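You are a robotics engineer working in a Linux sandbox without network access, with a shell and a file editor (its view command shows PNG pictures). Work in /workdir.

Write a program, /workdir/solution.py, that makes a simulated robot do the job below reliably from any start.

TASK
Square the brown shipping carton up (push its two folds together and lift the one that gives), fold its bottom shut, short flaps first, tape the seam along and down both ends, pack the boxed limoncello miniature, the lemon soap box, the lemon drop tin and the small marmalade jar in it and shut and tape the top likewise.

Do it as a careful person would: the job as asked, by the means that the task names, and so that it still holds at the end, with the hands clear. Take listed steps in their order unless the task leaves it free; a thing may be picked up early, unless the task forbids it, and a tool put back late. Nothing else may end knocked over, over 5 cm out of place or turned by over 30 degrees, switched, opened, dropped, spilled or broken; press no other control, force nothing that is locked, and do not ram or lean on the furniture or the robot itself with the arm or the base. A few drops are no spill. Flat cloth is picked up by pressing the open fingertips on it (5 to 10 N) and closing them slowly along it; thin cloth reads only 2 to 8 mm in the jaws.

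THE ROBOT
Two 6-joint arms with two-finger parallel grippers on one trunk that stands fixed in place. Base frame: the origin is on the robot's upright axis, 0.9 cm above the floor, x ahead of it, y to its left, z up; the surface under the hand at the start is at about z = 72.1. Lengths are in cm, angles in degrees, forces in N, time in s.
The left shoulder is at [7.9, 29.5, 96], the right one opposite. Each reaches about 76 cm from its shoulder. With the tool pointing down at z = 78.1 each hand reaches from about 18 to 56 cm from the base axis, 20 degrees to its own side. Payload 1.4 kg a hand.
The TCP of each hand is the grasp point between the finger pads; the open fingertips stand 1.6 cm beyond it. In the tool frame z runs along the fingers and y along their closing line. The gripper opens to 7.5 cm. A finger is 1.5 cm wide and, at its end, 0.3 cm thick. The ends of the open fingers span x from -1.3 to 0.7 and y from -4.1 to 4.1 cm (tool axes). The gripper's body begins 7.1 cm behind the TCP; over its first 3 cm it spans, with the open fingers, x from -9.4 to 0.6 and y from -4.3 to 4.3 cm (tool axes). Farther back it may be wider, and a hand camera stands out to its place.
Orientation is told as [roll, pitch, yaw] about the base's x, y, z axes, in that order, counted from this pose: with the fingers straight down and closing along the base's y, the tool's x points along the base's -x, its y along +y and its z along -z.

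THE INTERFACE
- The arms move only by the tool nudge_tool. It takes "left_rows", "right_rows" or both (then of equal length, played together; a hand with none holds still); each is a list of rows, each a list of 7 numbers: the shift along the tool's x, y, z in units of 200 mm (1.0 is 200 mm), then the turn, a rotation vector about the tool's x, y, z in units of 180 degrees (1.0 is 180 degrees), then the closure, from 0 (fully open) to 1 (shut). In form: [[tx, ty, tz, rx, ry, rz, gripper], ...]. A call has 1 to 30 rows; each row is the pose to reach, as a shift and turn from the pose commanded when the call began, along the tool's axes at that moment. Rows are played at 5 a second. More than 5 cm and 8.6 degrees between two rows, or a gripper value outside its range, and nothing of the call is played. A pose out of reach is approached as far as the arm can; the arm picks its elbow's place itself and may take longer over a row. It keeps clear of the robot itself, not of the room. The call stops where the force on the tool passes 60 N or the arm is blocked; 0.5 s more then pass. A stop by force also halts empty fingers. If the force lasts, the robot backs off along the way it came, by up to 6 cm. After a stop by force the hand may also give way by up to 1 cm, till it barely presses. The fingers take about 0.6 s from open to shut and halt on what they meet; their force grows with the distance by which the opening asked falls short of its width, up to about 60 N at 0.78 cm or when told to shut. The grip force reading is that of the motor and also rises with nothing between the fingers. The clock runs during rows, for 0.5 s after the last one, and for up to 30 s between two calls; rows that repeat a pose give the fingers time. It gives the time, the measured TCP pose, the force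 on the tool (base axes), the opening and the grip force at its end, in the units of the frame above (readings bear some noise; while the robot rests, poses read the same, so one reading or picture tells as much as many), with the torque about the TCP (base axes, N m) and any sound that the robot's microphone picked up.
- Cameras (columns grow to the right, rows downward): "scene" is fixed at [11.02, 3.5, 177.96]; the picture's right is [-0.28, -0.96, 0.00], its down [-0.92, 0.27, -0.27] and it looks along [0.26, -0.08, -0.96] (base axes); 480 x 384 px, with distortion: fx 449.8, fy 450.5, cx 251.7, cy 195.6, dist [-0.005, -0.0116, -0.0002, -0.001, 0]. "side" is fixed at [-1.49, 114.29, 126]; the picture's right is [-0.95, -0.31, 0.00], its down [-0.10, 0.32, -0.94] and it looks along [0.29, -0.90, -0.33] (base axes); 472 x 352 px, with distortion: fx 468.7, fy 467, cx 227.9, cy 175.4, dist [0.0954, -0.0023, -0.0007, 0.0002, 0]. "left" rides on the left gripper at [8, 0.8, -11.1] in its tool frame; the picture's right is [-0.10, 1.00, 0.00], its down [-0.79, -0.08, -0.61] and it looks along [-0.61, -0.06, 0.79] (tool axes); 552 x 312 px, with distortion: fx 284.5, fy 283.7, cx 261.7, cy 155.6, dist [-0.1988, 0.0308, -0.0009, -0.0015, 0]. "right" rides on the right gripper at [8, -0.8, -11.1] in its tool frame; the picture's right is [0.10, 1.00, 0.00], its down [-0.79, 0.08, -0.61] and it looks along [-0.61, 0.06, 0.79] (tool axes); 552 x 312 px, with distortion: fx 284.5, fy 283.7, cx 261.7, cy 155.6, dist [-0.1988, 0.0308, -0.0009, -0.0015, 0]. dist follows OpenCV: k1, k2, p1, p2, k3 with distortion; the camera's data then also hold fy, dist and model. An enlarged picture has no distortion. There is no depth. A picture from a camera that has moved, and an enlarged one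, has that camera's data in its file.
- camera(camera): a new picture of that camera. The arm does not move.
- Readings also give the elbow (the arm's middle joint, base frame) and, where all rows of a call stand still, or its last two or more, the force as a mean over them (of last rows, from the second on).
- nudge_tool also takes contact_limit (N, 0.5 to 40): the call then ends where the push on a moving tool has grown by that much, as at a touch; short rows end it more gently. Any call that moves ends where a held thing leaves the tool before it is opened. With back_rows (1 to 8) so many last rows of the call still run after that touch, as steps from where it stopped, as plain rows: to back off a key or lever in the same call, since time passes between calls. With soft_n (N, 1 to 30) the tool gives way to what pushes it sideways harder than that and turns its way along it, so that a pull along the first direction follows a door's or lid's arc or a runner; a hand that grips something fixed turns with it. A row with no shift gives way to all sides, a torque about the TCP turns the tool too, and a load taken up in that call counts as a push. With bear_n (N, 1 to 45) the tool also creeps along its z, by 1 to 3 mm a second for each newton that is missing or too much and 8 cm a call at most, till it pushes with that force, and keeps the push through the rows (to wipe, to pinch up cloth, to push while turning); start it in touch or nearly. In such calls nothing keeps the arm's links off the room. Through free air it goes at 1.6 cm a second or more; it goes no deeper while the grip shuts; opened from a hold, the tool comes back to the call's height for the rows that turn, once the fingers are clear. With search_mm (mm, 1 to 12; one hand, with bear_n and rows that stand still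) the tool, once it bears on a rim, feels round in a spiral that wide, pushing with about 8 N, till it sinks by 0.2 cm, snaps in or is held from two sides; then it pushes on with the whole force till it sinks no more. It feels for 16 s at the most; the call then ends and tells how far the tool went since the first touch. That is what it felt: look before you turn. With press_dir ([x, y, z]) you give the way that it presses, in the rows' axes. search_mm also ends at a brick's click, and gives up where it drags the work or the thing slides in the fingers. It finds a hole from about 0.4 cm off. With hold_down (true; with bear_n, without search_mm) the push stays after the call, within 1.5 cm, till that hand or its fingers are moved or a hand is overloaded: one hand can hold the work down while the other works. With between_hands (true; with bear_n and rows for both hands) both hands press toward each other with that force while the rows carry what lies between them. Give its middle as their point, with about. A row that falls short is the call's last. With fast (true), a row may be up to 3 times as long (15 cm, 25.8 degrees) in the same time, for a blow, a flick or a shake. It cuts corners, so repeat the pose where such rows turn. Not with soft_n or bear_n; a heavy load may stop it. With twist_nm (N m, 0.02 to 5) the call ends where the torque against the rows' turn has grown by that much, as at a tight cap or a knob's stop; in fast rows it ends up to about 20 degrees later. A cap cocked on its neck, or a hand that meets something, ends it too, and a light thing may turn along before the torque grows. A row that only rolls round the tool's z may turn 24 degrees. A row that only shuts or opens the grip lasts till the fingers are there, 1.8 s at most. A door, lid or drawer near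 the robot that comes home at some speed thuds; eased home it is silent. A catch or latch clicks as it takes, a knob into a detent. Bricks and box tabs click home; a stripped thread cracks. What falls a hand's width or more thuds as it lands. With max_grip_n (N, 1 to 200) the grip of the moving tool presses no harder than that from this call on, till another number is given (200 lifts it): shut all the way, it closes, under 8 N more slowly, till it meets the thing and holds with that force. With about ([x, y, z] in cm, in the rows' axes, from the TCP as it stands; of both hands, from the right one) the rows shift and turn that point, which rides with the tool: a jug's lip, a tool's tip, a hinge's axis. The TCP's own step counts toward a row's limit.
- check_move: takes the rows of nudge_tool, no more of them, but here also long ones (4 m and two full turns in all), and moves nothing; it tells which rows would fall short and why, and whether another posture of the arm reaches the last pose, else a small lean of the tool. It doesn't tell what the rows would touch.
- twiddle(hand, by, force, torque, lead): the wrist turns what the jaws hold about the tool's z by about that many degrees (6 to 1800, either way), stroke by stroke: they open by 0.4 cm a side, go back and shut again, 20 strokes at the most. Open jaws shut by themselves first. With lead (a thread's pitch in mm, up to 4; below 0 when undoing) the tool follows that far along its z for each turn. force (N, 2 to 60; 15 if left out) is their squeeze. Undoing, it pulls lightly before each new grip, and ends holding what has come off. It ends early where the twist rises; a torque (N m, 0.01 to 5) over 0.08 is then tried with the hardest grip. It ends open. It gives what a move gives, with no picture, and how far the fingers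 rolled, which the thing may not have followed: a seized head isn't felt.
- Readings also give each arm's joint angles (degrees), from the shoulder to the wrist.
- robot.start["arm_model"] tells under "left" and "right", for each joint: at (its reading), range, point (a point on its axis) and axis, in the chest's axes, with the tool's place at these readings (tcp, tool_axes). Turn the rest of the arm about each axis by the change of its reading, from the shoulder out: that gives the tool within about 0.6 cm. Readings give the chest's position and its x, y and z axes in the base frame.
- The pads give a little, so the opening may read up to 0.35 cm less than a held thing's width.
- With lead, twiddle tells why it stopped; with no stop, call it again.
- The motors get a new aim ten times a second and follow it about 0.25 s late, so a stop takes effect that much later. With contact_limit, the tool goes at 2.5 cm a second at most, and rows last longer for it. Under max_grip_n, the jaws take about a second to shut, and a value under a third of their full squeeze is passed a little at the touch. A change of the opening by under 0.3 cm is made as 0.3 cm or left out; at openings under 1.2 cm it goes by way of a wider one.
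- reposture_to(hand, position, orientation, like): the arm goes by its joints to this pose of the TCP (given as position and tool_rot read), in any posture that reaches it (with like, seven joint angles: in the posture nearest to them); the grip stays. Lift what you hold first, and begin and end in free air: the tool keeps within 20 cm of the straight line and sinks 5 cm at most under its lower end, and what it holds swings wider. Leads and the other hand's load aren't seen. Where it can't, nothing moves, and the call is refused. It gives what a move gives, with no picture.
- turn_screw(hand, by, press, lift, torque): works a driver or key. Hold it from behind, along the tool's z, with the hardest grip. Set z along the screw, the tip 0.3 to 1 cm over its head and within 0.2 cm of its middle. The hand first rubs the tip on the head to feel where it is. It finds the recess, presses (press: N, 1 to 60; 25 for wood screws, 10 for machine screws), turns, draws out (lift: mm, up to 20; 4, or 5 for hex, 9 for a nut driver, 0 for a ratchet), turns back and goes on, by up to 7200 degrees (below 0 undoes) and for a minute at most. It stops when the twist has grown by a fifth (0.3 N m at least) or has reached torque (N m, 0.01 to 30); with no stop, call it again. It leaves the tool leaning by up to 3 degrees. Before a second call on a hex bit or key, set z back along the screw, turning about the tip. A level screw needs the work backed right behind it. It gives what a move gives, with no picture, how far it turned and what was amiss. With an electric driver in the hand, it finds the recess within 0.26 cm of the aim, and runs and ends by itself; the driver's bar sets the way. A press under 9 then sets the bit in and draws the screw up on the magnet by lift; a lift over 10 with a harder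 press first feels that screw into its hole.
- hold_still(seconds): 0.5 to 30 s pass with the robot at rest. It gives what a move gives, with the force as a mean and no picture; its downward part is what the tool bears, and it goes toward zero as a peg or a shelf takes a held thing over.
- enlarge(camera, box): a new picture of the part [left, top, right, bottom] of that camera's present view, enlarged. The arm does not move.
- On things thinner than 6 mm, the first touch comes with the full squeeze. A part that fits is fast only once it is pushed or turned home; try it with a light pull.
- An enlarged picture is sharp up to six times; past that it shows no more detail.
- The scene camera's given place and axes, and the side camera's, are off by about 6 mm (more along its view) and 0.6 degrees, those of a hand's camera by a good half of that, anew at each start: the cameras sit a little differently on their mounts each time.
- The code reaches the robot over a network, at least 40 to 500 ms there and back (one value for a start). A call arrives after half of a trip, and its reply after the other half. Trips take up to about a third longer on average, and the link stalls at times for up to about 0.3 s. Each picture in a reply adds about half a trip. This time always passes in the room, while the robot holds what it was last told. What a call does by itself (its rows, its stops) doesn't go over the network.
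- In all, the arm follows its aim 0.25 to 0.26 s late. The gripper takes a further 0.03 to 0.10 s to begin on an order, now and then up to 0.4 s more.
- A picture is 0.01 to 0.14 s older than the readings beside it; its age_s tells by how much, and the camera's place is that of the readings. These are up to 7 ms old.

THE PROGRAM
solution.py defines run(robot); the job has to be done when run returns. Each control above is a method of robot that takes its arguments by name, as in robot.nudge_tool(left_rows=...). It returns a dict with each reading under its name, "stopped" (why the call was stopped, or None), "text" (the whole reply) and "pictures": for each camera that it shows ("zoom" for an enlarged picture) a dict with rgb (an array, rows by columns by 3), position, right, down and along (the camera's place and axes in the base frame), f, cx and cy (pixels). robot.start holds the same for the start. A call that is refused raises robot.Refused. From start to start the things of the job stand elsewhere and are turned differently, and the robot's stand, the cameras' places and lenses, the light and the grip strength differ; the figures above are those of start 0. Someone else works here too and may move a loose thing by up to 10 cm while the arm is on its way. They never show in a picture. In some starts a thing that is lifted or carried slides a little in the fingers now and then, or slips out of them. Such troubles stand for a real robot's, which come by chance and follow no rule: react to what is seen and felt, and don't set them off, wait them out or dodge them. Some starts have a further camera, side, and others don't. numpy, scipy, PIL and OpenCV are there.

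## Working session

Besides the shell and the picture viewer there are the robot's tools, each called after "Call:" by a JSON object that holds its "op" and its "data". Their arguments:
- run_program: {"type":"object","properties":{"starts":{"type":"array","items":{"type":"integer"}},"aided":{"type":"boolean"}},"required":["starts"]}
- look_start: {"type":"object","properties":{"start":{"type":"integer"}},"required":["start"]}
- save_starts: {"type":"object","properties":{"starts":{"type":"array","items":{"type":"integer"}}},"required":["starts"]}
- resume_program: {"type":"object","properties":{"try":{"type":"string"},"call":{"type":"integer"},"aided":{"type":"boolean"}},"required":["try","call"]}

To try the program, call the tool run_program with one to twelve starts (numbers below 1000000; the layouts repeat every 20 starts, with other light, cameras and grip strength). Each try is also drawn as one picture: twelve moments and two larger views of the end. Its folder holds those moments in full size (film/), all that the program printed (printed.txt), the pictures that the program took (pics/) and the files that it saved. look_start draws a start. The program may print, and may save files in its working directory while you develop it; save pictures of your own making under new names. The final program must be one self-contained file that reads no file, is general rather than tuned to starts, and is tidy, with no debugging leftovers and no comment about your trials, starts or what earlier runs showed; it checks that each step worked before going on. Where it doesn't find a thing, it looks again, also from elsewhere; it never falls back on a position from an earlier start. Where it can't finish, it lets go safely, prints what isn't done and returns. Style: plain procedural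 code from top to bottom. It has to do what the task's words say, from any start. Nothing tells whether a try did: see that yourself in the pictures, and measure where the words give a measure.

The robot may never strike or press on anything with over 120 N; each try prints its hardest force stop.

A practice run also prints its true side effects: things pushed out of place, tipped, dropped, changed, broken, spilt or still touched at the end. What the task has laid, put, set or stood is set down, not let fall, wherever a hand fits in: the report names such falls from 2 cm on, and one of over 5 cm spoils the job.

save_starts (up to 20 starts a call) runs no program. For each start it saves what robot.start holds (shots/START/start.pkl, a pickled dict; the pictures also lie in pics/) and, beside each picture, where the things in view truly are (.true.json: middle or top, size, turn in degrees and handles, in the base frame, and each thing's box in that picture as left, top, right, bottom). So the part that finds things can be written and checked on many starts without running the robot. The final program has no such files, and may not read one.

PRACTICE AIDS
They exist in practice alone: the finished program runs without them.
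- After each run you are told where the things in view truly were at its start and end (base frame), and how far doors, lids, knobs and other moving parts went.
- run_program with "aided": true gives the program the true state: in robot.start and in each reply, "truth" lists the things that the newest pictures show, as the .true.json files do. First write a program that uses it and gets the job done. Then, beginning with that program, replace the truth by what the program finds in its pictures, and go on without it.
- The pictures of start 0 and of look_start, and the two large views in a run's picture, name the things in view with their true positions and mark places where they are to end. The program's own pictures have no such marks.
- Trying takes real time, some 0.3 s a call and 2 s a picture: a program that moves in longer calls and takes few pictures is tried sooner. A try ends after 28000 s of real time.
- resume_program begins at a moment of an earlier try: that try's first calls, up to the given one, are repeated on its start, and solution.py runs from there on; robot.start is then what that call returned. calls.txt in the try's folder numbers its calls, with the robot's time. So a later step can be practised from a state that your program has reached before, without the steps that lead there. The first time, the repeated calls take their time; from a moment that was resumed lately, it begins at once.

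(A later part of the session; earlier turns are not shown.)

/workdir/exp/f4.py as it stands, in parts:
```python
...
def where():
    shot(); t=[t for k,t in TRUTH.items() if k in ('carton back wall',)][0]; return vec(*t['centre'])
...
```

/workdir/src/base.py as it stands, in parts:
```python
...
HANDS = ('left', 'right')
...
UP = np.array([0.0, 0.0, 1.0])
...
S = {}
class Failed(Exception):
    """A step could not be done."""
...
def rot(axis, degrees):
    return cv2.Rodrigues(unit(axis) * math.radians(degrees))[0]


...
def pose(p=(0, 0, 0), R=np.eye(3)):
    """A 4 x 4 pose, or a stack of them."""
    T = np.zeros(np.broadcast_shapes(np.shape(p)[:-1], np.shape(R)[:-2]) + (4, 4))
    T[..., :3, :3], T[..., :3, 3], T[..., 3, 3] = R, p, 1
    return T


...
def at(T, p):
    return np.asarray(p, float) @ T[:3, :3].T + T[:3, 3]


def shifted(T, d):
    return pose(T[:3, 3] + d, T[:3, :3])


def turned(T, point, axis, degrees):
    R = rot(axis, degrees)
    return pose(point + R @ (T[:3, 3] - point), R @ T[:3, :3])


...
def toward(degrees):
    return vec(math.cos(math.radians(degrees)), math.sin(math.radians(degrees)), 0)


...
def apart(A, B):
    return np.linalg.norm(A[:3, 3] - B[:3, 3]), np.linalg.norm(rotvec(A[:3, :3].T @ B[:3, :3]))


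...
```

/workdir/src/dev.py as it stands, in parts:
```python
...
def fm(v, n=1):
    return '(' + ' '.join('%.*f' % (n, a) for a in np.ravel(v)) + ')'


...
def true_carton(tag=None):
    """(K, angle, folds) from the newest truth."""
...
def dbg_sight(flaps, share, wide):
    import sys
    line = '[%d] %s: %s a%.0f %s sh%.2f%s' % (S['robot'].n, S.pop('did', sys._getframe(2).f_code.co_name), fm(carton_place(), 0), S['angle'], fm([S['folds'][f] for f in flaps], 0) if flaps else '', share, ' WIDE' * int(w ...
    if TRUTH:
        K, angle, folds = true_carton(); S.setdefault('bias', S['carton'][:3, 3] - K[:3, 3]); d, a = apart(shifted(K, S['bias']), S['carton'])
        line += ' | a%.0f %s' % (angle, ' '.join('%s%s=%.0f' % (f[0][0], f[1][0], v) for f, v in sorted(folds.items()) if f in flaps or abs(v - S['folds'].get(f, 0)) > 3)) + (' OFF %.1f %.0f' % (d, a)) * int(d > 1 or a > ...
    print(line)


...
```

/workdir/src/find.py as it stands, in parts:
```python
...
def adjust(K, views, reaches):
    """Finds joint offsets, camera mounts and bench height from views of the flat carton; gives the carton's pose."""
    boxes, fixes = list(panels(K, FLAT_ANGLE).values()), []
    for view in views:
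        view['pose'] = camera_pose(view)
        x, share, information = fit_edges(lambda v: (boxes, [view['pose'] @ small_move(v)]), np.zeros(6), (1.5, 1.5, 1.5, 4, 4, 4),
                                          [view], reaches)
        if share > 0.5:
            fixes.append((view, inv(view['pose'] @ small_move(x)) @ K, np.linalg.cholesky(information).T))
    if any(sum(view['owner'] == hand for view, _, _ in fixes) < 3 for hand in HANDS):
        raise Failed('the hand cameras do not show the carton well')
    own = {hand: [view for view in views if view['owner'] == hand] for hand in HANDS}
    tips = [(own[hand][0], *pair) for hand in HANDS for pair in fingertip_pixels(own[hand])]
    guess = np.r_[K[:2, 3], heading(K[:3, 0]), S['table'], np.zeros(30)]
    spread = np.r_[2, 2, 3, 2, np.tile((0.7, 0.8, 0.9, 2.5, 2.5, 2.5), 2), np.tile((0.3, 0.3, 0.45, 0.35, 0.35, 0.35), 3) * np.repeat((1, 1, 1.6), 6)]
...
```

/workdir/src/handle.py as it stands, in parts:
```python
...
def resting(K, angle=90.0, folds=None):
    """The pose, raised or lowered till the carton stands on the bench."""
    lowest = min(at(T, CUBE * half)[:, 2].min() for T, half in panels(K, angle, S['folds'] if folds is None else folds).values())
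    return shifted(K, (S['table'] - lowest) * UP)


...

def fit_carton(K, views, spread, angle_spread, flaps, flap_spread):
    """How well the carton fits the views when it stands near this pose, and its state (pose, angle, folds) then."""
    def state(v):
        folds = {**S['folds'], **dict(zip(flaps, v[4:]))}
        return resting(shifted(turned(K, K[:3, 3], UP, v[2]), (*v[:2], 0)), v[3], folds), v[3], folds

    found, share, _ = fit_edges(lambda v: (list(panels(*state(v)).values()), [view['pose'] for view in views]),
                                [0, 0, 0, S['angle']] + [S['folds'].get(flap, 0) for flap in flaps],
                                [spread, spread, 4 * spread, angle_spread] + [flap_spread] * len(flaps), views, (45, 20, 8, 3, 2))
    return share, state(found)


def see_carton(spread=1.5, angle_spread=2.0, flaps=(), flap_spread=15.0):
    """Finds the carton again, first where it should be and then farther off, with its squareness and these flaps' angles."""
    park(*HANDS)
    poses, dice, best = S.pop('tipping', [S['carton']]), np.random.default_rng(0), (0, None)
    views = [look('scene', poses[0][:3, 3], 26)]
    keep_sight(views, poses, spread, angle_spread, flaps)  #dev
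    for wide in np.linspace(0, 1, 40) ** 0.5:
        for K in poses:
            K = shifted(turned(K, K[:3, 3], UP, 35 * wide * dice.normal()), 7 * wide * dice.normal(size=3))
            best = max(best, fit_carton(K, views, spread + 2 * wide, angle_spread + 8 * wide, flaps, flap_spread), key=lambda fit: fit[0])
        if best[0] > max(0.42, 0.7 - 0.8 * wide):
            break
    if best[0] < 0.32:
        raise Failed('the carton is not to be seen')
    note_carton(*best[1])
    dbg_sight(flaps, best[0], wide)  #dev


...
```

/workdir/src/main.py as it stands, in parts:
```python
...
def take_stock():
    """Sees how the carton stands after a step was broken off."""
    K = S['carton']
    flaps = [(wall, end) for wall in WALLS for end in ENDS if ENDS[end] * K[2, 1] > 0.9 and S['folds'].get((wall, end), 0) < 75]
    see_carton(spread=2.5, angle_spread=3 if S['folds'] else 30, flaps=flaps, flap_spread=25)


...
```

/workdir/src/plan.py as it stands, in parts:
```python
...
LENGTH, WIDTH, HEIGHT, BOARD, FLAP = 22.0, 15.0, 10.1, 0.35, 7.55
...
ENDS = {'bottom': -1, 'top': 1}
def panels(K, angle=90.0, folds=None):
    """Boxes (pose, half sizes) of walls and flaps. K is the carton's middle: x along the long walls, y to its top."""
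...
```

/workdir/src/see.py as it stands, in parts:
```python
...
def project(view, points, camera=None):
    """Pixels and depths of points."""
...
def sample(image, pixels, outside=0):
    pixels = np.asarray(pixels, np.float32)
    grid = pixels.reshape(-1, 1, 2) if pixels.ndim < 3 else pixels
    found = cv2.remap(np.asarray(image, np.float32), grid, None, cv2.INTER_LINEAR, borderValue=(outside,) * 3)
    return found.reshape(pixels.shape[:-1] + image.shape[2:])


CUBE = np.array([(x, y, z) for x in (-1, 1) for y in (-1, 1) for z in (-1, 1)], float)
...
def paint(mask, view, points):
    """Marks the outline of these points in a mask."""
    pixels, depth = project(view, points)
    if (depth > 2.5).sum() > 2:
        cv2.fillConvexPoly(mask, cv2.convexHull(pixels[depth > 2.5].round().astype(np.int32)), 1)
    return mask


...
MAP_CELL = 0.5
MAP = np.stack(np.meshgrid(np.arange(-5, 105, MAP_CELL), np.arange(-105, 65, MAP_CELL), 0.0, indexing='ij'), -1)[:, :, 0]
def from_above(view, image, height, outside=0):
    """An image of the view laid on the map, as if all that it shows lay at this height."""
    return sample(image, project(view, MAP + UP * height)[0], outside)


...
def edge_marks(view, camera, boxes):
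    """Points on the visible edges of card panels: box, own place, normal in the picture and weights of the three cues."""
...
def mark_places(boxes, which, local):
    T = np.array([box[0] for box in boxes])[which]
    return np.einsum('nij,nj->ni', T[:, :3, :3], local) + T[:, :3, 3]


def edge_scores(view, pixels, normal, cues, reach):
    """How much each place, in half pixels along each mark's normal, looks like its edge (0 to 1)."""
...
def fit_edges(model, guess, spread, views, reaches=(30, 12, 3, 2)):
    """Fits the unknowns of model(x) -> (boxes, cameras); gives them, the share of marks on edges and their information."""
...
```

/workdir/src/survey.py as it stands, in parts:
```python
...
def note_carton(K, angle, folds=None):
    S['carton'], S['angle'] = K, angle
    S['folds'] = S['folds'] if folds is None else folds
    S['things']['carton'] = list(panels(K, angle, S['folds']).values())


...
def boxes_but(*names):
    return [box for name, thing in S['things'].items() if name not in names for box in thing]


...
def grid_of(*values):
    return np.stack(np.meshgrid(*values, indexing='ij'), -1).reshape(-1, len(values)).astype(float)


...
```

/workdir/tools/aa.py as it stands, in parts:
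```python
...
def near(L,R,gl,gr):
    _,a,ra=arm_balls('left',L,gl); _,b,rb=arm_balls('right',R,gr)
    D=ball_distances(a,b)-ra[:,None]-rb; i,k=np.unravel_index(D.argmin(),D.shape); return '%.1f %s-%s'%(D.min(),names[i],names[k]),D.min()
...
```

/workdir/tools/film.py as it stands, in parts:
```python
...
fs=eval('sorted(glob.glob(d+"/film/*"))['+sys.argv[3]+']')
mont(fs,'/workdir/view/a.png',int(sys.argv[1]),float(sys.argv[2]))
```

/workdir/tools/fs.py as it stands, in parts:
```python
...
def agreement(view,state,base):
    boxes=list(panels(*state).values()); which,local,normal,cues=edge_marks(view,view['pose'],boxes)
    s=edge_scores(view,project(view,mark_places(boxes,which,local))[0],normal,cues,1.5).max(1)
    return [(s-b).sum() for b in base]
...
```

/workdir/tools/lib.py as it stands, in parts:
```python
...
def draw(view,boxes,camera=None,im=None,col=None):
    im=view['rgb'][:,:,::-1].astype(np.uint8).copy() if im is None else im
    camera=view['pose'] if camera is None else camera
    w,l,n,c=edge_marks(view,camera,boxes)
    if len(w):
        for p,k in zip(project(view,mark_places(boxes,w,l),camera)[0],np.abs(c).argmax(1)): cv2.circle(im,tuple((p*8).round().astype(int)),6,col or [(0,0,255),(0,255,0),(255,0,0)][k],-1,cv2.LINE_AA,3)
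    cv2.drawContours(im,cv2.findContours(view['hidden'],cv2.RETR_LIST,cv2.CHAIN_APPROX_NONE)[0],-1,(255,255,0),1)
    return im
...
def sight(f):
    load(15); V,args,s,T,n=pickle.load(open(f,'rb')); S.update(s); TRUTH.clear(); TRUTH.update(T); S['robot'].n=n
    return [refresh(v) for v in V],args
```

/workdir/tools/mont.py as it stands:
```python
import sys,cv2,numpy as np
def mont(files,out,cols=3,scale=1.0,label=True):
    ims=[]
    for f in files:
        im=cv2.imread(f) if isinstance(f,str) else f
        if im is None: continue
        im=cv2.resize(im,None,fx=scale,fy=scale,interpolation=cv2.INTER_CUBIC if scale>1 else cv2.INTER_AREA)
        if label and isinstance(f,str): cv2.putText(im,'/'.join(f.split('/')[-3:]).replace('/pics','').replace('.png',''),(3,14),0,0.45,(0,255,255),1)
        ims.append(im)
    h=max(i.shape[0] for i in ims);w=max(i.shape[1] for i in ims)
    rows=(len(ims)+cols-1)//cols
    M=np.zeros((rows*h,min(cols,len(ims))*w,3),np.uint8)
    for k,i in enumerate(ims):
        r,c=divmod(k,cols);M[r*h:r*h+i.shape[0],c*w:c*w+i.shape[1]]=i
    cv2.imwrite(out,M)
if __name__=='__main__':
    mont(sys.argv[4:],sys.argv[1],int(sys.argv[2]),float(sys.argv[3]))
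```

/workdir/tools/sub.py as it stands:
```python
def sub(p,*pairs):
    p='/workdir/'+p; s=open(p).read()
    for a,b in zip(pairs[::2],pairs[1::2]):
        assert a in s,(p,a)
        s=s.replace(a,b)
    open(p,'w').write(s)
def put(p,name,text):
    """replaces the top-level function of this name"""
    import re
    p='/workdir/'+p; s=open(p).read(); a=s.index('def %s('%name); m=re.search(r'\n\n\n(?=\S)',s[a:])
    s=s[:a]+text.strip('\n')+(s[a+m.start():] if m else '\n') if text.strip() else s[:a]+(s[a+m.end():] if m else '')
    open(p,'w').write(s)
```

```bash
cd /workdir && python3 - <<'E'
import sys; sys.path.insert(0,'tools')
from sub import *
put('src/handle.py','fit_carton','''
def fit_carton(view, guess, spread, angle_spread, flaps):
    """How well the carton fits a view when it is about in this state (pose, angle, folds), and its state then."""
    K, angle, folds = guess

    def state(v):
        bent = {**folds, **dict(zip(flaps, v[4:]))}
        return resting(shifted(turned(K, K[:3, 3], UP, v[2]), (*v[:2], 0)), v[3], bent), v[3], bent

    found, share, _ = fit_edges(lambda v: (list(panels(*state(v)).values()), [view['pose']]), [0, 0, 0, angle] + [folds.get(flap, 0) for flap in flaps],
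                                [spread, spread, 4 * spread, angle_spread] + [15] * len(flaps), [view], (45, 20, 8, 3, 2))
    return share, state(found)


def brownest_place(view, near):
    """The middle of the largest patch of card round a point."""
    hidden = view['hidden'].copy()
    for T, half in boxes_but('carton'):
        paint(hidden, view, at(T, CUBE * half))
    away = np.linalg.norm((MAP - near)[..., :2], axis=-1)
    seen = (from_above(view, hidden, near[2], 1) == 0) & (MAP @ S['edge'][0] > S['edge'][1]) & (away < 40)
    warmth = from_above(view, view['warmth'], near[2])
    card = np.where(seen, warmth > np.percentile(warmth[seen], 30) + 0.15, 0.15)
    amount = ndimage.gaussian_filter(card, 6 / MAP_CELL) - away / 300
    return MAP.reshape(-1, 3)[amount.argmax()] + near[2] * UP
''')
put('src/handle.py','see_carton','''
def see_carton(spread=1.5, angle_spread=2.0, flaps=()):
    """Finds the carton again, first where it should be and then anywhere near, with its squareness and these flaps' angles."""
    park(*HANDS)
    poses, dice = S.pop('tipping', [S['carton']]), np.random.default_rng(0)
    view = look('scene', poses[0][:3, 3], 26)
    keep_sight([view], poses, spread, angle_spread, flaps); tries = 0  #dev
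    fits = [fit_carton(view, (K, S['angle'], S['folds']), spread, angle_spread, flaps) for K in poses]
    if max(share for share, _ in fits) < 0.55:
        middle = brownest_place(look(), poses[0][:3, 3])
        view = look('scene', middle, 26)
        for wide in np.linspace(0, 1, 50) ** 0.5:
            for K in poses:
                K = pose(middle + 2.5 * wide * dice.normal(size=3), rot(UP, 35 * wide * dice.normal()) @ K[:3, :3])
                fits.append(fit_carton(view, (K, S['angle'] + 15 * wide * dice.normal(), S['folds']), 3, angle_spread + 8, flaps))
                tries += 1  #dev
            if max(share for share, _ in fits) > max(0.42, 0.7 - 0.5 * wide):
                break
    share, (K, angle, folds) = max(fits, key=lambda fit: fit[0])
    for flap, less in itertools.product(flaps, (22, 44)):
        fit = fit_carton(view, (K, angle, {**folds, flap: folds[flap] - less * np.sign(folds[flap])}), 1, 2, flaps)
        if fit[0] > share + 0.03:
            share, (K, angle, folds) = fit
    if share < 0.32:
        raise Failed('the carton is not to be seen')
    note_carton(K, angle, folds)
    dbg_sight(flaps, share, tries)  #dev
''')
sub('src/main.py',", flaps=flaps, flap_spread=25)",", flaps=flaps)")
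sub('src/dev.py',"' WIDE' * int(wide > 0.4)","' WIDE%d' % wide * int(wide > 0)")
E
cat > tools/sc.py <<'E'
"""sc.py PATTERN PART [shift]: see_carton on kept sights"""
import os
os.environ['PARTS']='base plan see spot find survey square handle tape close pack main dev'
exec(open('/workdir/tools/lib.py').read())
def park(*a): pass
def keep_sight(*a): pass
def look(*a): return V[0]
def dbg_sight(flaps,share,tries): S['res']=share,tries
rng=np.random.default_rng(1); n=0
for f in sorted(glob.glob('runs/%s.pkl'%sys.argv[1]))[int(sys.argv[2])::int(os.environ.get('N',2))]:
    V,(poses,spread,asp,flaps)=sight(f)
    if not flaps and os.environ.get('F'): continue
    K,a,folds=true_carton(); K=shifted(K,S.get('bias',0))
    if len(sys.argv)>3:
        d=toward(rng.uniform(0,360))*10; t=rng.normal()*20; poses=[shifted(turned(P,P[:3,3],UP,t),d) for P in poses]
    S['tipping']=poses; t=time.time(); n+=1
    try: see_carton(spread,asp,flaps)
    except Failed: print(f[5:],'NOT SEEN'); continue
    d,r=apart(K,S['carton']); e=[(S['folds'][x],folds[x]) for x in flaps]
    if d>1.2 or r>3 or abs(a-S['angle'])>3 or any(abs(p-q)>8 for p,q in e) or S['res'][1]>(10 if len(sys.argv)>3 else 0):
        print(f[5:],'d %.1f r %.0f a %.0f/%.0f'%(d,r,S['angle'],a),fm(e,0),'sh %.2f tries %d'%S['res'],'blob %.1f'%np.linalg.norm((brownest_place(V[0],poses[0][:3,3])-K[:3,3])[:2]),'%.0fs'%(time.time()-t),flush=True)
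print(n,'done')
E
export OMP_NUM_THREADS=1; time (python3 tools/sc.py '080_start*/sight_*' 0 & python3 tools/sc.py '080_start*/sight_*' 1; wait)
```

```text
080_start0/sight_0100.pkl d 1.9 r 0 a 38/38 () sh 0.77 tries 0 blob 2.6 0s
080_start0/sight_0552.pkl d 2.5 r 7 a 86/87 () sh 0.56 tries 0 blob 4.3 0s
080_start0/sight_0540.pkl d 0.7 r 1 a 86/91 () sh 0.63 tries 6 blob 1.8 1s
080_start0/sight_0564.pkl d 0.7 r 4 a 87/87 () sh 0.61 tries 6 blob 4.6 1s
080_start0/sight_0579.pkl d 0.1 r 2 a 86/88 () sh 0.43 tries 30 blob 1.8 5s
080_start1/sight_0082.pkl d 1.3 r 1 a 3/2 () sh 0.99 tries 0 blob 0.9 0s
080_start0/sight_0843.pkl d 0.0 r 0 a 89/88 (25 24) sh 0.56 tries 5 blob 0.4 2s
080_start1/sight_0134.pkl d 0.4 r 1 a 69/69 (1 0 2 0 -20 1 4 1) sh 0.62 tries 4 blob 4.4 3s
080_start1/sight_0132.pkl d 0.4 r 1 a 70/69 () sh 0.55 tries 12 blob 4.4 2s
080_start1/sight_0151.pkl d 4.3 r 1 a 105/69 () sh 0.48 tries 28 blob 4.5 5s
080_start1/sight_0153.pkl d 4.3 r 70 a 109/69 (-4 0 0 0 1 1 2 1) sh 0.51 tries 35 blob 4.5 8s
080_start1/sight_0173.pkl d 1.3 r 1 a 80/69 (1 0 -13 0 0 1 31 1) sh 0.52 tries 36 blob 4.5 8s
080_start1/sight_0171.pkl d 4.3 r 1 a 104/69 (30 1 31 0) sh 0.41 tries 50 blob 4.5 9s
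080_start11/sight_0145.pkl d 0.1 r 0 a 78/78 () sh 0.66 tries 4 blob 6.6 1s
080_start11/sight_0177.pkl d 3.2 r 17 a 80/97 () sh 0.40 tries 50 blob 9.2 9s
080_start11/sight_0161.pkl d 2.7 r 1 a 77/95 () sh 0.35 tries 50 blob 9.3 10s
080_start11/sight_0375.pkl d 0.1 r 0 a 89/88 () sh 0.49 tries 20 blob 1.6 4s
080_start12/sight_0166.pkl d 0.5 r 2 a 74/75 () sh 0.73 tries 2 blob 0.8 1s
080_start11/sight_0581.pkl d 0.1 r 0 a 88/88 () sh 0.81 tries 43 blob 8.1 8s
080_start12/sight_0194.pkl d 0.3 r 0 a 91/92 () sh 0.61 tries 19 blob 9.5 4s
080_start12/sight_0178.pkl d 0.2 r 0 a 72/73 () sh 0.63 tries 4 blob 5.2 1s
080_start12/sight_0269.pkl d 0.2 r 1 a 88/88 (65 74 86 85) sh 0.66 tries 0 blob 5.6 1s
080_start12/sight_0249.pkl d 0.2 r 1 a 87/87 (45 41 46 46) sh 0.63 tries 7 blob 6.1 2s
080_start18/sight_0353.pkl d 0.2 r 0 a 87/87 () sh 0.68 tries 22 blob 0.6 3s
080_start19/sight_0119.pkl d 0.6 r 0 a 88/84 () sh 0.73 tries 0 blob 0.4 0s
080_start2/sight_0404.pkl d 0.1 r 0 a 88/87 () sh 0.54 tries 12 blob 4.4 2s
080_start3/sight_0191.pkl d 0.1 r 0 a 87/87 (75 65 64 64) sh 0.73 tries 0 blob 6.1 1s
080_start4/sight_0134.pkl d 0.0 r 1 a 85/83 () sh 0.59 tries 10 blob 10.7 2s
080_start4/sight_0167.pkl d 0.1 r 2 a 88/88 (29 28 33 28) sh 0.52 tries 8 blob 3.8 3s
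080_start4/sight_0204.pkl d 0.3 r 0 a 87/87 () sh 0.58 tries 4 blob 0.8 1s
080_start4/sight_0241.pkl d 0.1 r 1 a 87/87 (53 50 52 24) sh 0.53 tries 7 blob 0.5 2s
080_start4/sight_0309.pkl d 0.3 r 1 a 88/89 (56 53 83 48) sh 0.50 tries 12 blob 0.5 3s
080_start4/sight_0328.pkl d 0.5 r 1 a 91/93 () sh 0.48 tries 11 blob 0.9 2s
080_start5/sight_0130.pkl d 0.4 r 2 a 84/86 () sh 0.79 tries 1 blob 1.7 0s
080_start5/sight_0154.pkl d 0.2 r 0 a 72/71 () sh 0.66 tries 4 blob 5.8 1s
080_start5/sight_0170.pkl d 6.9 r 2 a 81/94 () sh 0.33 tries 50 blob 10.6 10s
080_start5/sight_0510.pkl d 0.1 r 1 a 88/87 () sh 0.58 tries 8 blob 0.7 2s
080_start7/sight_0187.pkl d 0.2 r 0 a 83/83 () sh 0.57 tries 38 blob 8.8 7s
080_start7/sight_0219.pkl d 0.3 r 1 a 90/90 () sh 0.54 tries 6 blob 7.6 1s
080_start7/sight_0203.pkl d 0.1 r 0 a 99/98 () sh 0.55 tries 6 blob 8.0 1s
080_start7/sight_0236.pkl d 0.2 r 0 a 89/89 (33 28 28 29) sh 0.59 tries 4 blob 5.7 2s
080_start7/sight_0484.pkl d 2.4 r 14 a 88/88 () sh 0.59 tries 8 blob 3.3 2s
080_start7/sight_0519.pkl d 0.2 r 0 a 88/88 () sh 0.54 tries 7 blob 0.8 1s
080_start7/sight_0469.pkl d 5.0 r 1 a 89/49 () sh 0.60 tries 0 blob 5.7 0s
080_start7/sight_0538.pkl d 0.2 r 0 a 88/88 () sh 0.54 tries 7 blob 0.5 1s
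080_start7/sight_0561.pkl d 0.2 r 0 a 88/88 () sh 0.53 tries 7 blob 4.0 1s
080_start7/sight_0579.pkl d 0.2 r 0 a 88/88 () sh 0.55 tries 6 blob 4.0 1s
080_start7/sight_0602.pkl d 0.1 r 0 a 87/88 () sh 0.49 tries 10 blob 5.6 2s
080_start7/sight_0607.pkl d 0.1 r 0 a 87/88 () sh 0.49 tries 10 blob 5.6 2s
080_start7/sight_0625.pkl d 0.1 r 0 a 88/88 () sh 0.52 tries 8 blob 5.6 2s
080_start7/sight_0648.pkl d 0.1 r 0 a 87/88 () sh 0.49 tries 10 blob 6.3 2s
080_start7/sight_0666.pkl d 0.1 r 0 a 87/88 () sh 0.49 tries 10 blob 6.3 2s
080_start7/sight_0801.pkl d 0.2 r 1 a 87/88 () sh 0.45 tries 14 blob 1.4 2s
080_start7/sight_0785.pkl d 0.2 r 1 a 88/88 () sh 0.49 tries 10 blob 1.6 2s
080_start7/sight_0817.pkl d 0.2 r 0 a 88/88 () sh 0.46 tries 13 blob 1.3 2s
080_start7/sight_0946.pkl d 0.2 r 1 a 90/89 (48 47 47 46) sh 0.69 tries 2 blob 0.1 1s
155 done
080_start7/sight_0966.pkl d 0.2 r 1 a 90/89 (48 47 49 48) sh 0.70 tries 2 blob 0.1 1s
156 done
real	2m33.320s
user	4m55.566s
sys	0m2.671s
```

```bash
cd /workdir && cat > tools/sv.py <<'E'
"""sv.py run/sight ...: pictures with true edges"""
import os
os.environ['PARTS']='base plan see spot find survey square handle tape close pack main dev'
exec(open('/workdir/tools/lib.py').read())
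ims=[]
for f in sys.argv[1:]:
    V,_=sight('runs/%s.pkl'%f); K,a,folds=true_carton(); K=shifted(K,S.get('bias',0))
    im=V[0]['rgb'][:,:,::-1].astype(np.uint8).copy() if os.environ.get('RAW') else draw(V[0],list(panels(K,a,folds).values()))
    cv2.putText(im,f[4:]+' a%.0f fz%.2f'%(a,K[2,1]),(5,20),0,0.6,(0,0,255),2); ims.append(im)
c=min(4,len(ims)); ims+=[ims[0]*0]*(-len(ims)%c)
cv2.imwrite('view/a.png',cv2.resize(np.vstack([np.hstack(ims[i:i+c]) for i in range(0,len(ims),c)]),None,fx=.75,fy=.75,interpolation=cv2.INTER_AREA))
E
RAW=1 python3 tools/sv.py 080_start0/sight_0552 080_start1/sight_0151 080_start11/sight_0177 080_start5/sight_0170 080_start7/sight_0484 080_start7/sight_0469 080_start4/sight_0241 080_start4/sight_0309
```

```text
(no output)
```

View /workdir/view/a.png

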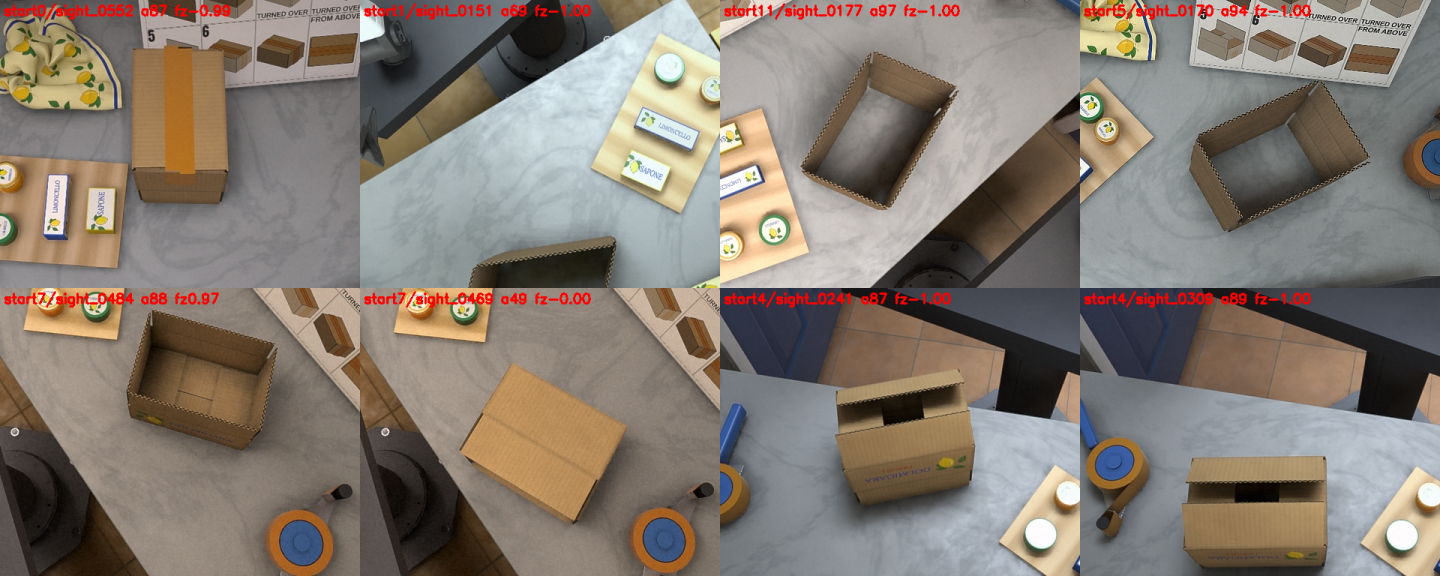

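```bash
cd /workdir && python3 - <<'E'
import sys; sys.path.insert(0,'tools')
from sub import *
sub('src/handle.py',"def fit_carton(view, guess, spread, angle_spread, flaps):","def fit_carton(view, guess, spread, angle_spread, flaps, reaches=(45, 20, 8, 3, 2)):",
"[view], (45, 20, 8, 3, 2))","[view], reaches)",
"(22, 44)","(12, 24, 36, 48)","1, 2, flaps)","1, 2, flaps, (6, 3, 2))",
"at(T, CUBE * half))\n    away","at(T, CUBE * (half + 1.5)))\n    away",
"ndimage.gaussian_filter(card, 6 / MAP_CELL) - away / 300","ndimage.gaussian_filter(card, 9 / MAP_CELL) - (away / 100) ** 2",
"+ 0.15, 0.15)","+ 0.12, 0.1)")
E
export OMP_NUM_THREADS=1; sed -i "s/or S\['res'\]\[1\]>(10 if len(sys.argv)>3 else 0)/or S['res'][1]>22/" tools/sc.py; time (python3 tools/sc.py '080_start*/sight_*' 0 & python3 tools/sc.py '080_start*/sight_*' 1; wait)
```

```text
080_start0/sight_0100.pkl d 1.9 r 0 a 38/38 () sh 0.77 tries 0 blob 2.8 0s
080_start0/sight_0552.pkl d 2.5 r 7 a 86/87 () sh 0.56 tries 0 blob 3.8 0s
080_start0/sight_0540.pkl d 0.7 r 1 a 86/91 () sh 0.63 tries 4 blob 2.1 1s
080_start0/sight_0564.pkl d 0.7 r 4 a 87/87 () sh 0.61 tries 6 blob 4.5 1s
080_start0/sight_0579.pkl d 0.1 r 2 a 86/88 () sh 0.43 tries 30 blob 1.5 5s
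080_start1/sight_0082.pkl d 1.3 r 1 a 3/2 () sh 0.99 tries 0 blob 1.4 0s
080_start1/sight_0153.pkl d 0.4 r 1 a 71/69 (1 0 1 0 0 1 4 1) sh 0.64 tries 28 blob 4.9 6s
080_start1/sight_0151.pkl d 4.2 r 1 a 105/69 () sh 0.49 tries 28 blob 4.9 4s
080_start1/sight_0173.pkl d 4.1 r 1 a 104/69 (1 0 30 0 0 1 7 1) sh 0.46 tries 28 blob 4.9 6s
080_start1/sight_0171.pkl d 1.0 r 1 a 79/69 (7 1 2 0) sh 0.50 tries 50 blob 4.9 8s
080_start12/sight_0227.pkl d 0.2 r 0 a 86/85 (28 25 17 -1) sh 0.69 tries 0 blob 1.7 1s
080_start12/sight_0269.pkl d 0.2 r 1 a 88/88 (65 74 86 85) sh 0.66 tries 0 blob 2.4 1s
080_start18/sight_0353.pkl d 1.3 r 0 a 79/87 () sh 0.47 tries 20 blob 0.4 3s
080_start19/sight_0119.pkl d 0.6 r 0 a 88/84 () sh 0.73 tries 0 blob 0.4 0s
080_start19/sight_0237.pkl d 0.2 r 0 a 87/90 (14 11 15 15) sh 0.72 tries 0 blob 1.3 1s
080_start4/sight_0241.pkl d 0.1 r 1 a 87/87 (53 50 52 24) sh 0.52 tries 8 blob 1.5 2s
080_start4/sight_0309.pkl d 0.3 r 1 a 88/89 (94 53 85 48) sh 0.48 tries 11 blob 0.6 2s
080_start5/sight_0939.pkl d 0.1 r 1 a 90/90 (90 90 76 90) sh 0.87 tries 0 blob 0.5 1s
080_start7/sight_0389.pkl d 0.1 r 0 a 88/88 (37 50 49 48) sh 0.62 tries 0 blob 0.5 1s
080_start7/sight_0469.pkl d 5.0 r 1 a 89/49 () sh 0.60 tries 0 blob 5.9 0s
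080_start7/sight_0484.pkl d 2.4 r 14 a 88/88 () sh 0.59 tries 8 blob 3.3 1s
156 done
155 done
real	1m55.051s
user	3m45.989s
sys	0m1.431s
```

```bash
cd /workdir && python3 - <<'E'
import sys; sys.path.insert(0,'tools')
from sub import *
sub('src/handle.py',"""    for flap, less in itertools.product(flaps, (12, 24, 36, 48)):
        fit = fit_carton(view, (K, angle, {**folds, flap: folds[flap] - less * np.sign(folds[flap])}), 1, 2, flaps, (6, 3, 2))
        if fit[0] > share + 0.03:
            share, (K, angle, folds) = fit
    if share < 0.32:
        raise Failed('the carton is not to be seen')
""","""    if share < 0.32:
        raise Failed('the carton is not to be seen')
    for flap in flaps:
        folds[flap] = max((folds[flap], *np.linspace(0, folds[flap] - 12 * np.sign(folds[flap]), 20)),
                          key=lambda a: agreement(view, (K, angle, {**folds, flap: a})) + 3 * (a == folds[flap]))
""",
"flaps, reaches=(45, 20, 8, 3, 2)):","flaps):","[view], reaches)","[view], (45, 20, 8, 3, 2))",
"def brownest_place",'''def agreement(view, state):
    """By how much the carton's edges that show in a view outweigh those that don't."""
    boxes = list(panels(*state).values())
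    which, local, normal, cues = edge_marks(view, view['pose'], boxes)
    return (edge_scores(view, project(view, mark_places(boxes, which, local))[0], normal, cues, 1.5).max(1) - 0.42).sum()


def brownest_place''')
E
export OMP_NUM_THREADS=1 F=1; time (python3 tools/sc.py '080_start*/sight_*' 0 & python3 tools/sc.py '080_start*/sight_*' 1; wait)
cat > tools/tv.py <<'E'
import os
os.environ['PARTS']='base plan see spot find survey square handle tape close pack main dev'
exec(open('/workdir/tools/lib.py').read())
ims=[]
for f in sorted(glob.glob('runs/%s_start*/sight_*.pkl'%sys.argv[1])):
    V,(poses,spread,asp,flaps)=sight(f)
    if not flaps or S['folds'].get(flaps[0],0)!=90: continue
    end=flaps[0][1]; v=V[0]; sh,st=fit_carton(v,(poses[0],S['angle'],S['folds']),1.5,2,()); note_carton(*st); K=st[0]
    def w(x,y,z): return sample(v['warmth'],project(v,at(K,grid_of(x,ENDS[end]*np.array(y),z)))[0]).reshape(-1,len(z))
    Z=np.arange(-6,6.1,0.5)
    a=w(np.arange(-10,10.1,2.5),[HEIGHT/2],Z); b=w([-LENGTH/2],HEIGHT/2-np.arange(1,8),Z)
    print(f[9:],'%.2f'%sh,fm(np.median(a[:,10:15],1)-np.median(a[:,[0,1,-2,-1]],1),2),fm(np.median(b[:,10:15],1)-np.median(b[:,[0,1,-2,-1]],1),2))
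    c=project(v,at(K,(-9,ENDS[end]*4,0)))[0].astype(int); im=np.pad(v['rgb'][:,:,::-1].astype(np.uint8),((80,80),(80,80),(0,0)))[c[1]+10:c[1]+150,c[0]+10:c[0]+150]
    im=cv2.resize(im,(280,280),interpolation=cv2.INTER_CUBIC); cv2.putText(im,f[14:-4].replace('sight_',''),(5,20),0,0.6,(0,0,255),2); ims.append(im)
c=5; ims+=[ims[0]*0]*(-len(ims)%c)
cv2.imwrite('view/a.png',np.vstack([np.hstack(ims[i:i+c]) for i in range(0,len(ims),c)]))
E
python3 tools/tv.py 080; grep -h "  tape" runs/080_start*/log.txt | tr '\n' ';'
```

```text
080_start1/sight_0153.pkl d 0.4 r 1 a 71/69 (1 0 1 0 0 1 4 1) sh 0.64 tries 28 blob 4.9 6s
080_start1/sight_0171.pkl d 1.0 r 1 a 79/69 (2 1 1 0) sh 0.40 tries 50 blob 4.9 8s
080_start11/sight_0614.pkl d 0.1 r 0 a 88/88 (28 29 16 29) sh 0.62 tries 0 blob 1.8 1s
080_start1/sight_0173.pkl d 4.1 r 1 a 104/69 (1 0 31 0 0 1 5 1) sh 0.43 tries 28 blob 4.9 6s
080_start12/sight_0269.pkl d 0.2 r 1 a 88/88 (65 74 86 85) sh 0.66 tries 0 blob 2.4 1s
080_start19/sight_0237.pkl d 0.2 r 0 a 87/90 (14 11 15 15) sh 0.72 tries 0 blob 1.3 1s
080_start4/sight_0309.pkl d 0.3 r 1 a 88/89 (56 53 62 48) sh 0.48 tries 11 blob 0.6 2s
66 done
080_start7/sight_0456.pkl d 0.3 r 1 a 88/88 (49 90 90 90) sh 0.55 tries 0 blob 0.1 1s
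70 done
start0/sight_0293.pkl 0.67 (0.98 0.96 0.95 0.90 0.88 0.86 0.80 0.78 0.74) (0.86 0.73 0.52 0.08 -0.01 0.01 0.01)
start0/sight_0358.pkl 0.60 (0.98 0.97 0.97 0.90 0.89 0.85 0.77 0.75 0.72) (0.82 0.69 0.41 0.25 0.23 0.22 0.17)
start0/sight_0410.pkl 0.60 (0.99 0.97 0.95 0.92 0.87 0.80 0.76 0.71 0.71) (0.78 0.64 0.33 0.24 0.23 0.22 0.17)
start0/sight_0527.pkl 0.58 (0.96 0.96 0.93 0.88 0.81 0.75 0.73 0.68 0.68) (0.64 0.54 0.35 0.27 0.28 0.28 0.22)
start11/sight_0349.pkl 0.80 (0.26 0.34 0.41 0.47 0.52 0.57 0.60 0.64 0.64) (0.19 0.17 0.16 0.16 0.16 0.15 0.15)
start11/sight_0797.pkl 0.90 (0.38 0.41 0.47 0.52 0.56 0.59 0.60 0.63 0.65) (0.33 0.33 0.32 0.32 0.32 0.32 0.32)
start19/sight_0380.pkl 0.80 (0.36 0.36 0.37 0.39 0.43 0.41 0.48 0.52 0.54) (0.37 0.35 0.33 0.37 0.37 0.36 0.36)
start2/sight_0391.pkl 0.60 (0.33 0.45 0.56 0.63 0.68 0.72 0.74 0.77 0.77) (0.24 0.21 0.19 0.15 0.12 0.08 0.07)
start4/sight_0309.pkl 0.05 (-0.04 -0.26 -0.24 -0.24 -0.25 -0.24 -0.21 -0.00 -0.01) (-0.22 -0.25 -0.24 -0.24 -0.24 -0.24 -0.25)
start5/sight_0485.pkl 0.76 (0.61 0.63 0.62 0.62 0.62 0.65 0.64 0.64 0.63) (0.37 0.36 0.27 0.12 0.02 0.05 0.05)
start5/sight_0887.pkl 0.78 (0.62 0.59 0.61 0.61 0.62 0.59 0.57 0.55 0.52) (0.52 0.35 0.20 0.10 0.02 0.03 0.05)
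start5/sight_0939.pkl 0.79 (0.60 0.61 0.60 0.61 0.59 0.58 0.58 0.55 0.53) (0.53 0.39 0.20 0.12 0.03 0.01 0.03)
start7/sight_0456.pkl 0.55 (0.48 0.53 0.55 0.59 0.61 0.66 0.70 0.73 0.80) (0.56 0.48 0.47 0.49 0.47 0.46 0.45)
   tape [4, 1, 9, 1] False True 26;   tape [4, 0, 9, 3] False True 26;   tape [4, 0, 9, 1] False True 26;   tape [3, 1, 10, 1] False True 26;   tape [1, 1, 7, 2] True True 38;   tape [4, 1, 9, 3] True True 26;   tape [4, 1, 9, 4] True True 26;   tape [3, 1, 9, 3] True True 26;   tape [5, 1, 10, 3] True True 26;   tape [0, 0, 0, 0] False False 38;   tape [5, 2, 10, 3] True True 26;   tape [4, 1, 9, 1] False True 26;   tape [4, 1, 9, 2] True True 26;   tape [4, 1, 10, 3] True True 26;
real	1m10.440s
user	2m12.332s
sys	0m0.611s
```

View /workdir/view/a.png

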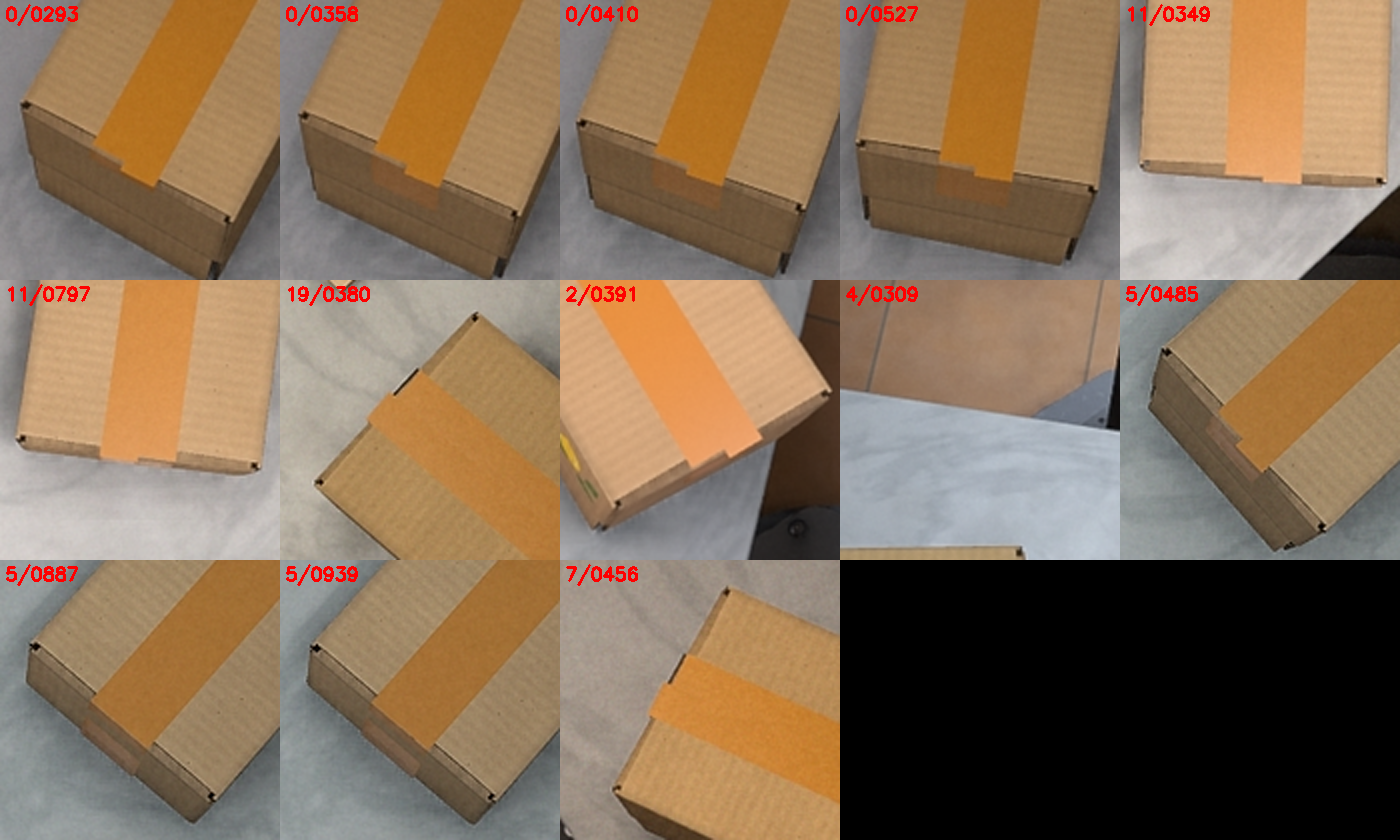

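```bash
cd /workdir && cat tools/tl.py; grep -n "tape\|CHECK\|heard" runs/080_start0/log.txt | head -30 | cut -c1-130; python3 tools/tl.py 080_start0/ck_3.pkl 270 288
```

```text
"""tl.py run/ck.pkl FROM TO: the roller's way in the carton's frame"""
exec(open('/workdir/tools/lib.py').read())
ck(sys.argv[1]); K=S['carton']; up=np.sign(K[2,1])
if TRUTH: print('truth-seen',true_carton()[0][:3,3]-K[:3,3])
for n,r,a in pickle.load(open('/workdir/runs/%s/log.pkl'%(sys.argv[4] if len(sys.argv)>4 else sys.argv[1].split('/')[0]),'rb')):
  if int(sys.argv[2])<=n<=int(sys.argv[3]):
    note(r); G=inv(K)@measured('right')@inv(GUN_GRIP); f=lambda p:p*(-1,up,1)-(0,5.2,0)
    print(n,fm(f(at(G,ROLLER))),'p%.0f'%math.degrees(math.atan2(G[0,0],-up*G[1,0])),fm(force('right')@K[:3,:3]*(-1,up,1),0),'L',fm(f(at(inv(K)@measured('left'),TIP))),r.get('heard') or '')
5:CHECKPOINT 1 call 77 clock 198.0
10:CHECKPOINT 2 call 120 clock 335.4
19:CHECKPOINT 3 call 241 clock 565.2
22:   [284] heard: snap
23:   tape [4, 1, 9, 1] False True 26
24:[293] tape_end: (45 -14 -45) a87 (90 91) sh0.69 | a87 bb=90 fb=90
29:   [348] heard: snap
30:   tape [4, 0, 9, 3] False True 26
31:[358] tape_end: (46 -14 -41) a87 (91 88) sh0.63 | a88 bb=90 fb=90
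34:   [396] heard: snap
35:   [401] heard: snap
36:   tape [4, 0, 9, 1] False True 26
37:[410] tape_end: (47 -14 -37) a87 (91 88) sh0.61 | a88 bb=90 fb=90
38:Trouble: the tape does not hold the bottom shut
39:   FAILED [410] tape_end:1800
43:   [457] heard: snap
44:   tape [3, 1, 10, 1] False True 26
47:   FAILED [463] play:312 < move:330 < lay_gun:1653 < tape_end:1795
51:   [518] heard: snap
52:   tape [1, 1, 7, 2] True True 38
53:[527] tape_end: (48 -15 -27) a87 (91 90) sh0.62 | a87 bb=90 fb=90
54:CHECKPOINT 4 call 528 clock 1279.7
99:CHECKPOINT 5 call 761 clock 1762.5
110:CHECKPOINT 6 call 908 clock 2033.1
115:   FAILED [914] play:312 < move:330 < take_gun:1633 < tape_end:1792
123:   FAILED [956] play:305 < move:330 < tape_seam:1708 < tape_end:1793
129:   [964] heard: snap
131:   [966] heard: thud
138:   FAILED [979] seek:983 < see_thing:988 < take_gun:1620 < tape_end:1792
141:Not done: tape the top, put the tape gun back
truth-seen [1.11 1.31 0.34]
270 (2.1 0.6 -0.0) p32 (-1 1 -2) L (5.5 -1.3 6.1) rip
271 (3.7 0.6 -0.1) p34 (-1 3 0) L (5.5 -1.3 6.1) 
272 (4.9 0.6 -0.2) p36 (-1 4 -0) L (5.5 -1.3 6.1) rip
273 (6.0 0.7 -0.1) p38 (-0 2 -2) L (5.5 -1.3 6.1) rip
274 (7.7 0.7 0.1) p40 (-1 1 -1) L (5.5 -1.3 6.1) rip
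275 (9.1 0.7 0.1) p42 (-2 2 -1) L (5.5 -1.3 6.1) 
276 (10.4 0.7 0.1) p44 (-1 2 -1) L (5.5 -1.3 6.1) rip
277 (12.7 -0.6 -0.1) p54 (-0 -4 1) L (5.5 -1.3 6.1) 
278 (6.4 1.9 -3.9) p65 (1 -3 2) L (5.4 -1.3 6.2) rip, snap
279 (4.5 1.1 -3.1) p70 (-0 1 -0) L (5.4 -1.3 6.2) 
280 (4.0 1.0 -2.3) p72 (0 2 -2) L (5.4 -1.3 6.2) 
281 (3.9 1.0 -2.3) p73 (0 4 -0) L (5.4 -1.3 6.2) 
282 (3.7 0.9 -2.2) p75 (0 8 0) L (5.4 -1.3 6.2) 
283 (5.5 0.8 1.4) p39 (0 4 -0) L (5.4 -1.3 6.2) rip
284 (16.2 -5.5 0.2) p28 (-1 -5 -1) L (5.4 -1.3 6.2) snap
285 (16.2 -5.5 0.2) p28 (-1 -4 -0) L (5.0 4.5 5.9) 
286 (16.2 -5.5 0.2) p28 (-1 -5 -1) L (50.3 27.7 26.2) 
287 (-27.5 0.2 -10.1) p-47 (-3 -4 1) L (50.4 27.7 26.2) 
288 (-31.4 -7.2 -30.8) p91 (-2 -4 -0) L (50.4 27.7 26.2) 
```

```bash
cd /workdir && for s in 11 19 2 7; do n=$(grep -m1 "heard: snap" runs/080_start$s/log.txt | grep -o "[0-9]*"); echo start $s; python3 tools/tl.py 080_start$s/ck_3.pkl $((n-9)) $n | cut -c1-40,58-; done; python3 tools/tl.py 080_start0/ck_3.pkl 250 268
```

```text
start 11
truth-seen [-0.2   0.54  0.39]
330 (7.6 0.9 -0.3) p40 (-1 2 -1) L (5.7 
331 (8.8 1.0 -0.2) p43 (-1 3 -1) L (5.7 
332 (10.2 1.0 0.0) p45 (-1 2 -0) L (5.7 
333 (12.7 -0.7 0.1) p54 (-0 -2 -0) L (5.
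334 (11.5 -0.4 -0.5) p56 (9 -3 0) L (5.6
335 (11.5 -1.7 -0.2) p56 (7 -4 -0) L (5.
336 (11.5 -3.2 0.0) p55 (6 -3 0) L (5.6 
337 (11.5 -4.5 0.0) p55 (7 -4 0) L (5.6 
338 (11.6 -5.7 0.0) p55 (7 -4 0) L (5.6 
339 (12.4 -5.0 0.8) p28 (6 -4 -0) L (5.6
start 19
truth-seen [ 0.11 -0.6   0.39]
361 (7.6 1.2 -0.0) p41 (-1 2 -1) L (5.4 
362 (8.9 1.1 -0.0) p43 (-1 3 -0) L (5.4 
363 (10.3 1.1 -0.0) p45 (-1 5 -1) L (5.4
364 (12.9 -0.8 0.1) p54 (-0 -3 -1) L (5.
365 (12.0 -0.6 -0.3) p55 (9 -2 2) L (5.4
366 (11.9 -1.8 -0.1) p55 (7 -2 -1) L (5.
367 (12.0 -3.4 0.0) p54 (6 -3 -0) L (5.4
368 (12.0 -4.6 0.1) p55 (8 -3 -0) L (5.4
369 (12.0 -5.8 0.0) p55 (8 -3 -2) L (5.4
370 (12.6 -4.6 1.3) p28 (5 -4 -1) L (5.4
start 2
truth-seen [ 0.17 -0.24  0.58]
372 (7.8 1.1 0.1) p42 (-1 2 0) L (5.4 -1
373 (9.1 1.1 0.2) p44 (-2 2 -0) L (5.4 -
374 (10.8 1.1 0.2) p46 (-3 2 0) L (5.4 -
375 (12.9 -0.9 -0.1) p53 (1 -2 0) L (5.4
376 (11.6 -0.5 -0.3) p56 (9 -4 -1) L (5.
377 (11.6 -1.9 -0.3) p56 (6 -3 0) L (5.2
378 (11.6 -3.2 -0.1) p56 (6 -3 -0) L (5.
379 (11.6 -4.4 -0.1) p56 (7 -3 -0) L (5.
380 (11.6 -5.7 -0.0) p56 (8 -2 -0) L (5.
381 (12.5 -4.7 0.7) p28 (5 -2 -0) L (5.2
start 7
truth-seen [ 0.2  -0.28  0.57]
437 (7.4 1.2 -0.0) p41 (-1 3 -1) L (5.4 
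438 (8.9 1.2 0.0) p43 (-1 4 -1) L (5.4 -
439 (10.4 1.3 0.0) p45 (-1 4 -1) L (5.4 
440 (12.9 -0.7 0.1) p54 (0 -3 1) L (5.4 
441 (11.8 -0.5 -0.4) p55 (9 -3 2) L (5.3
442 (11.8 -1.9 -0.1) p55 (6 -3 -0) L (5.
443 (11.8 -3.2 -0.1) p55 (8 -3 0) L (5.3
444 (11.9 -4.6 0.0) p54 (7 -3 -2) L (5.3
445 (11.9 -5.7 0.0) p55 (7 -2 -0) L (5.3
446 (12.5 -4.6 1.1) p28 (6 -4 -0) L (5.3
truth-seen [1.11 1.31 0.34]
250 (-31.4 -7.7 -30.8) p91 (-1 -5 -1) L (4.0 -1.3 -0.0) 
251 (-15.7 -3.9 0.0) p13 (-1 -4 1) L (4.0 -1.3 0.0) 
252 (-13.0 -5.4 0.3) p14 (-3 -2 4) L (4.0 -1.3 -0.0) 
253 (-11.8 -5.5 0.3) p12 (-8 -3 -1) L (4.0 -1.3 0.0) rip
254 (-11.8 -5.3 -0.2) p12 (-7 -6 -0) L (4.0 -1.3 0.0) 
255 (-11.8 -4.0 -0.6) p12 (-8 -4 -0) L (4.0 -1.3 -0.0) rip
256 (-11.8 -2.6 -0.4) p11 (-8 -5 -0) L (4.0 -1.3 -0.0) 
257 (-12.1 -0.6 0.4) p12 (-3 -3 -1) L (4.0 -1.3 0.0) rip
258 (-7.5 0.8 1.0) p6 (-1 -4 1) L (4.0 -1.3 0.0) rip
259 (-6.8 0.5 -0.4) p14 (-0 3 -1) L (4.0 -1.3 0.0) rip
260 (-6.6 0.5 -0.3) p16 (-1 4 -1) L (4.0 -1.3 0.0) 
261 (-6.6 0.6 -0.3) p16 (-1 3 0) L (7.0 5.6 -0.0) 
262 (-6.7 0.6 -0.3) p16 (-1 3 0) L (4.9 3.4 6.1) 
263 (-6.7 0.5 -0.4) p16 (-1 3 0) L (5.5 -1.3 6.0) 
264 (-6.0 0.5 -0.6) p19 (-1 2 0) L (5.5 -1.3 6.1) 
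265 (-5.1 0.5 -0.5) p22 (-2 4 1) L (5.5 -1.3 6.1) rip
266 (-3.5 0.6 -0.3) p24 (-1 3 1) L (5.5 -1.3 6.1) 
267 (-2.0 0.6 -0.0) p26 (-2 3 1) L (5.5 -1.3 6.1) rip
268 (-0.5 0.6 0.1) p28 (-1 3 -0) L (5.5 -1.3 6.1) rip
```

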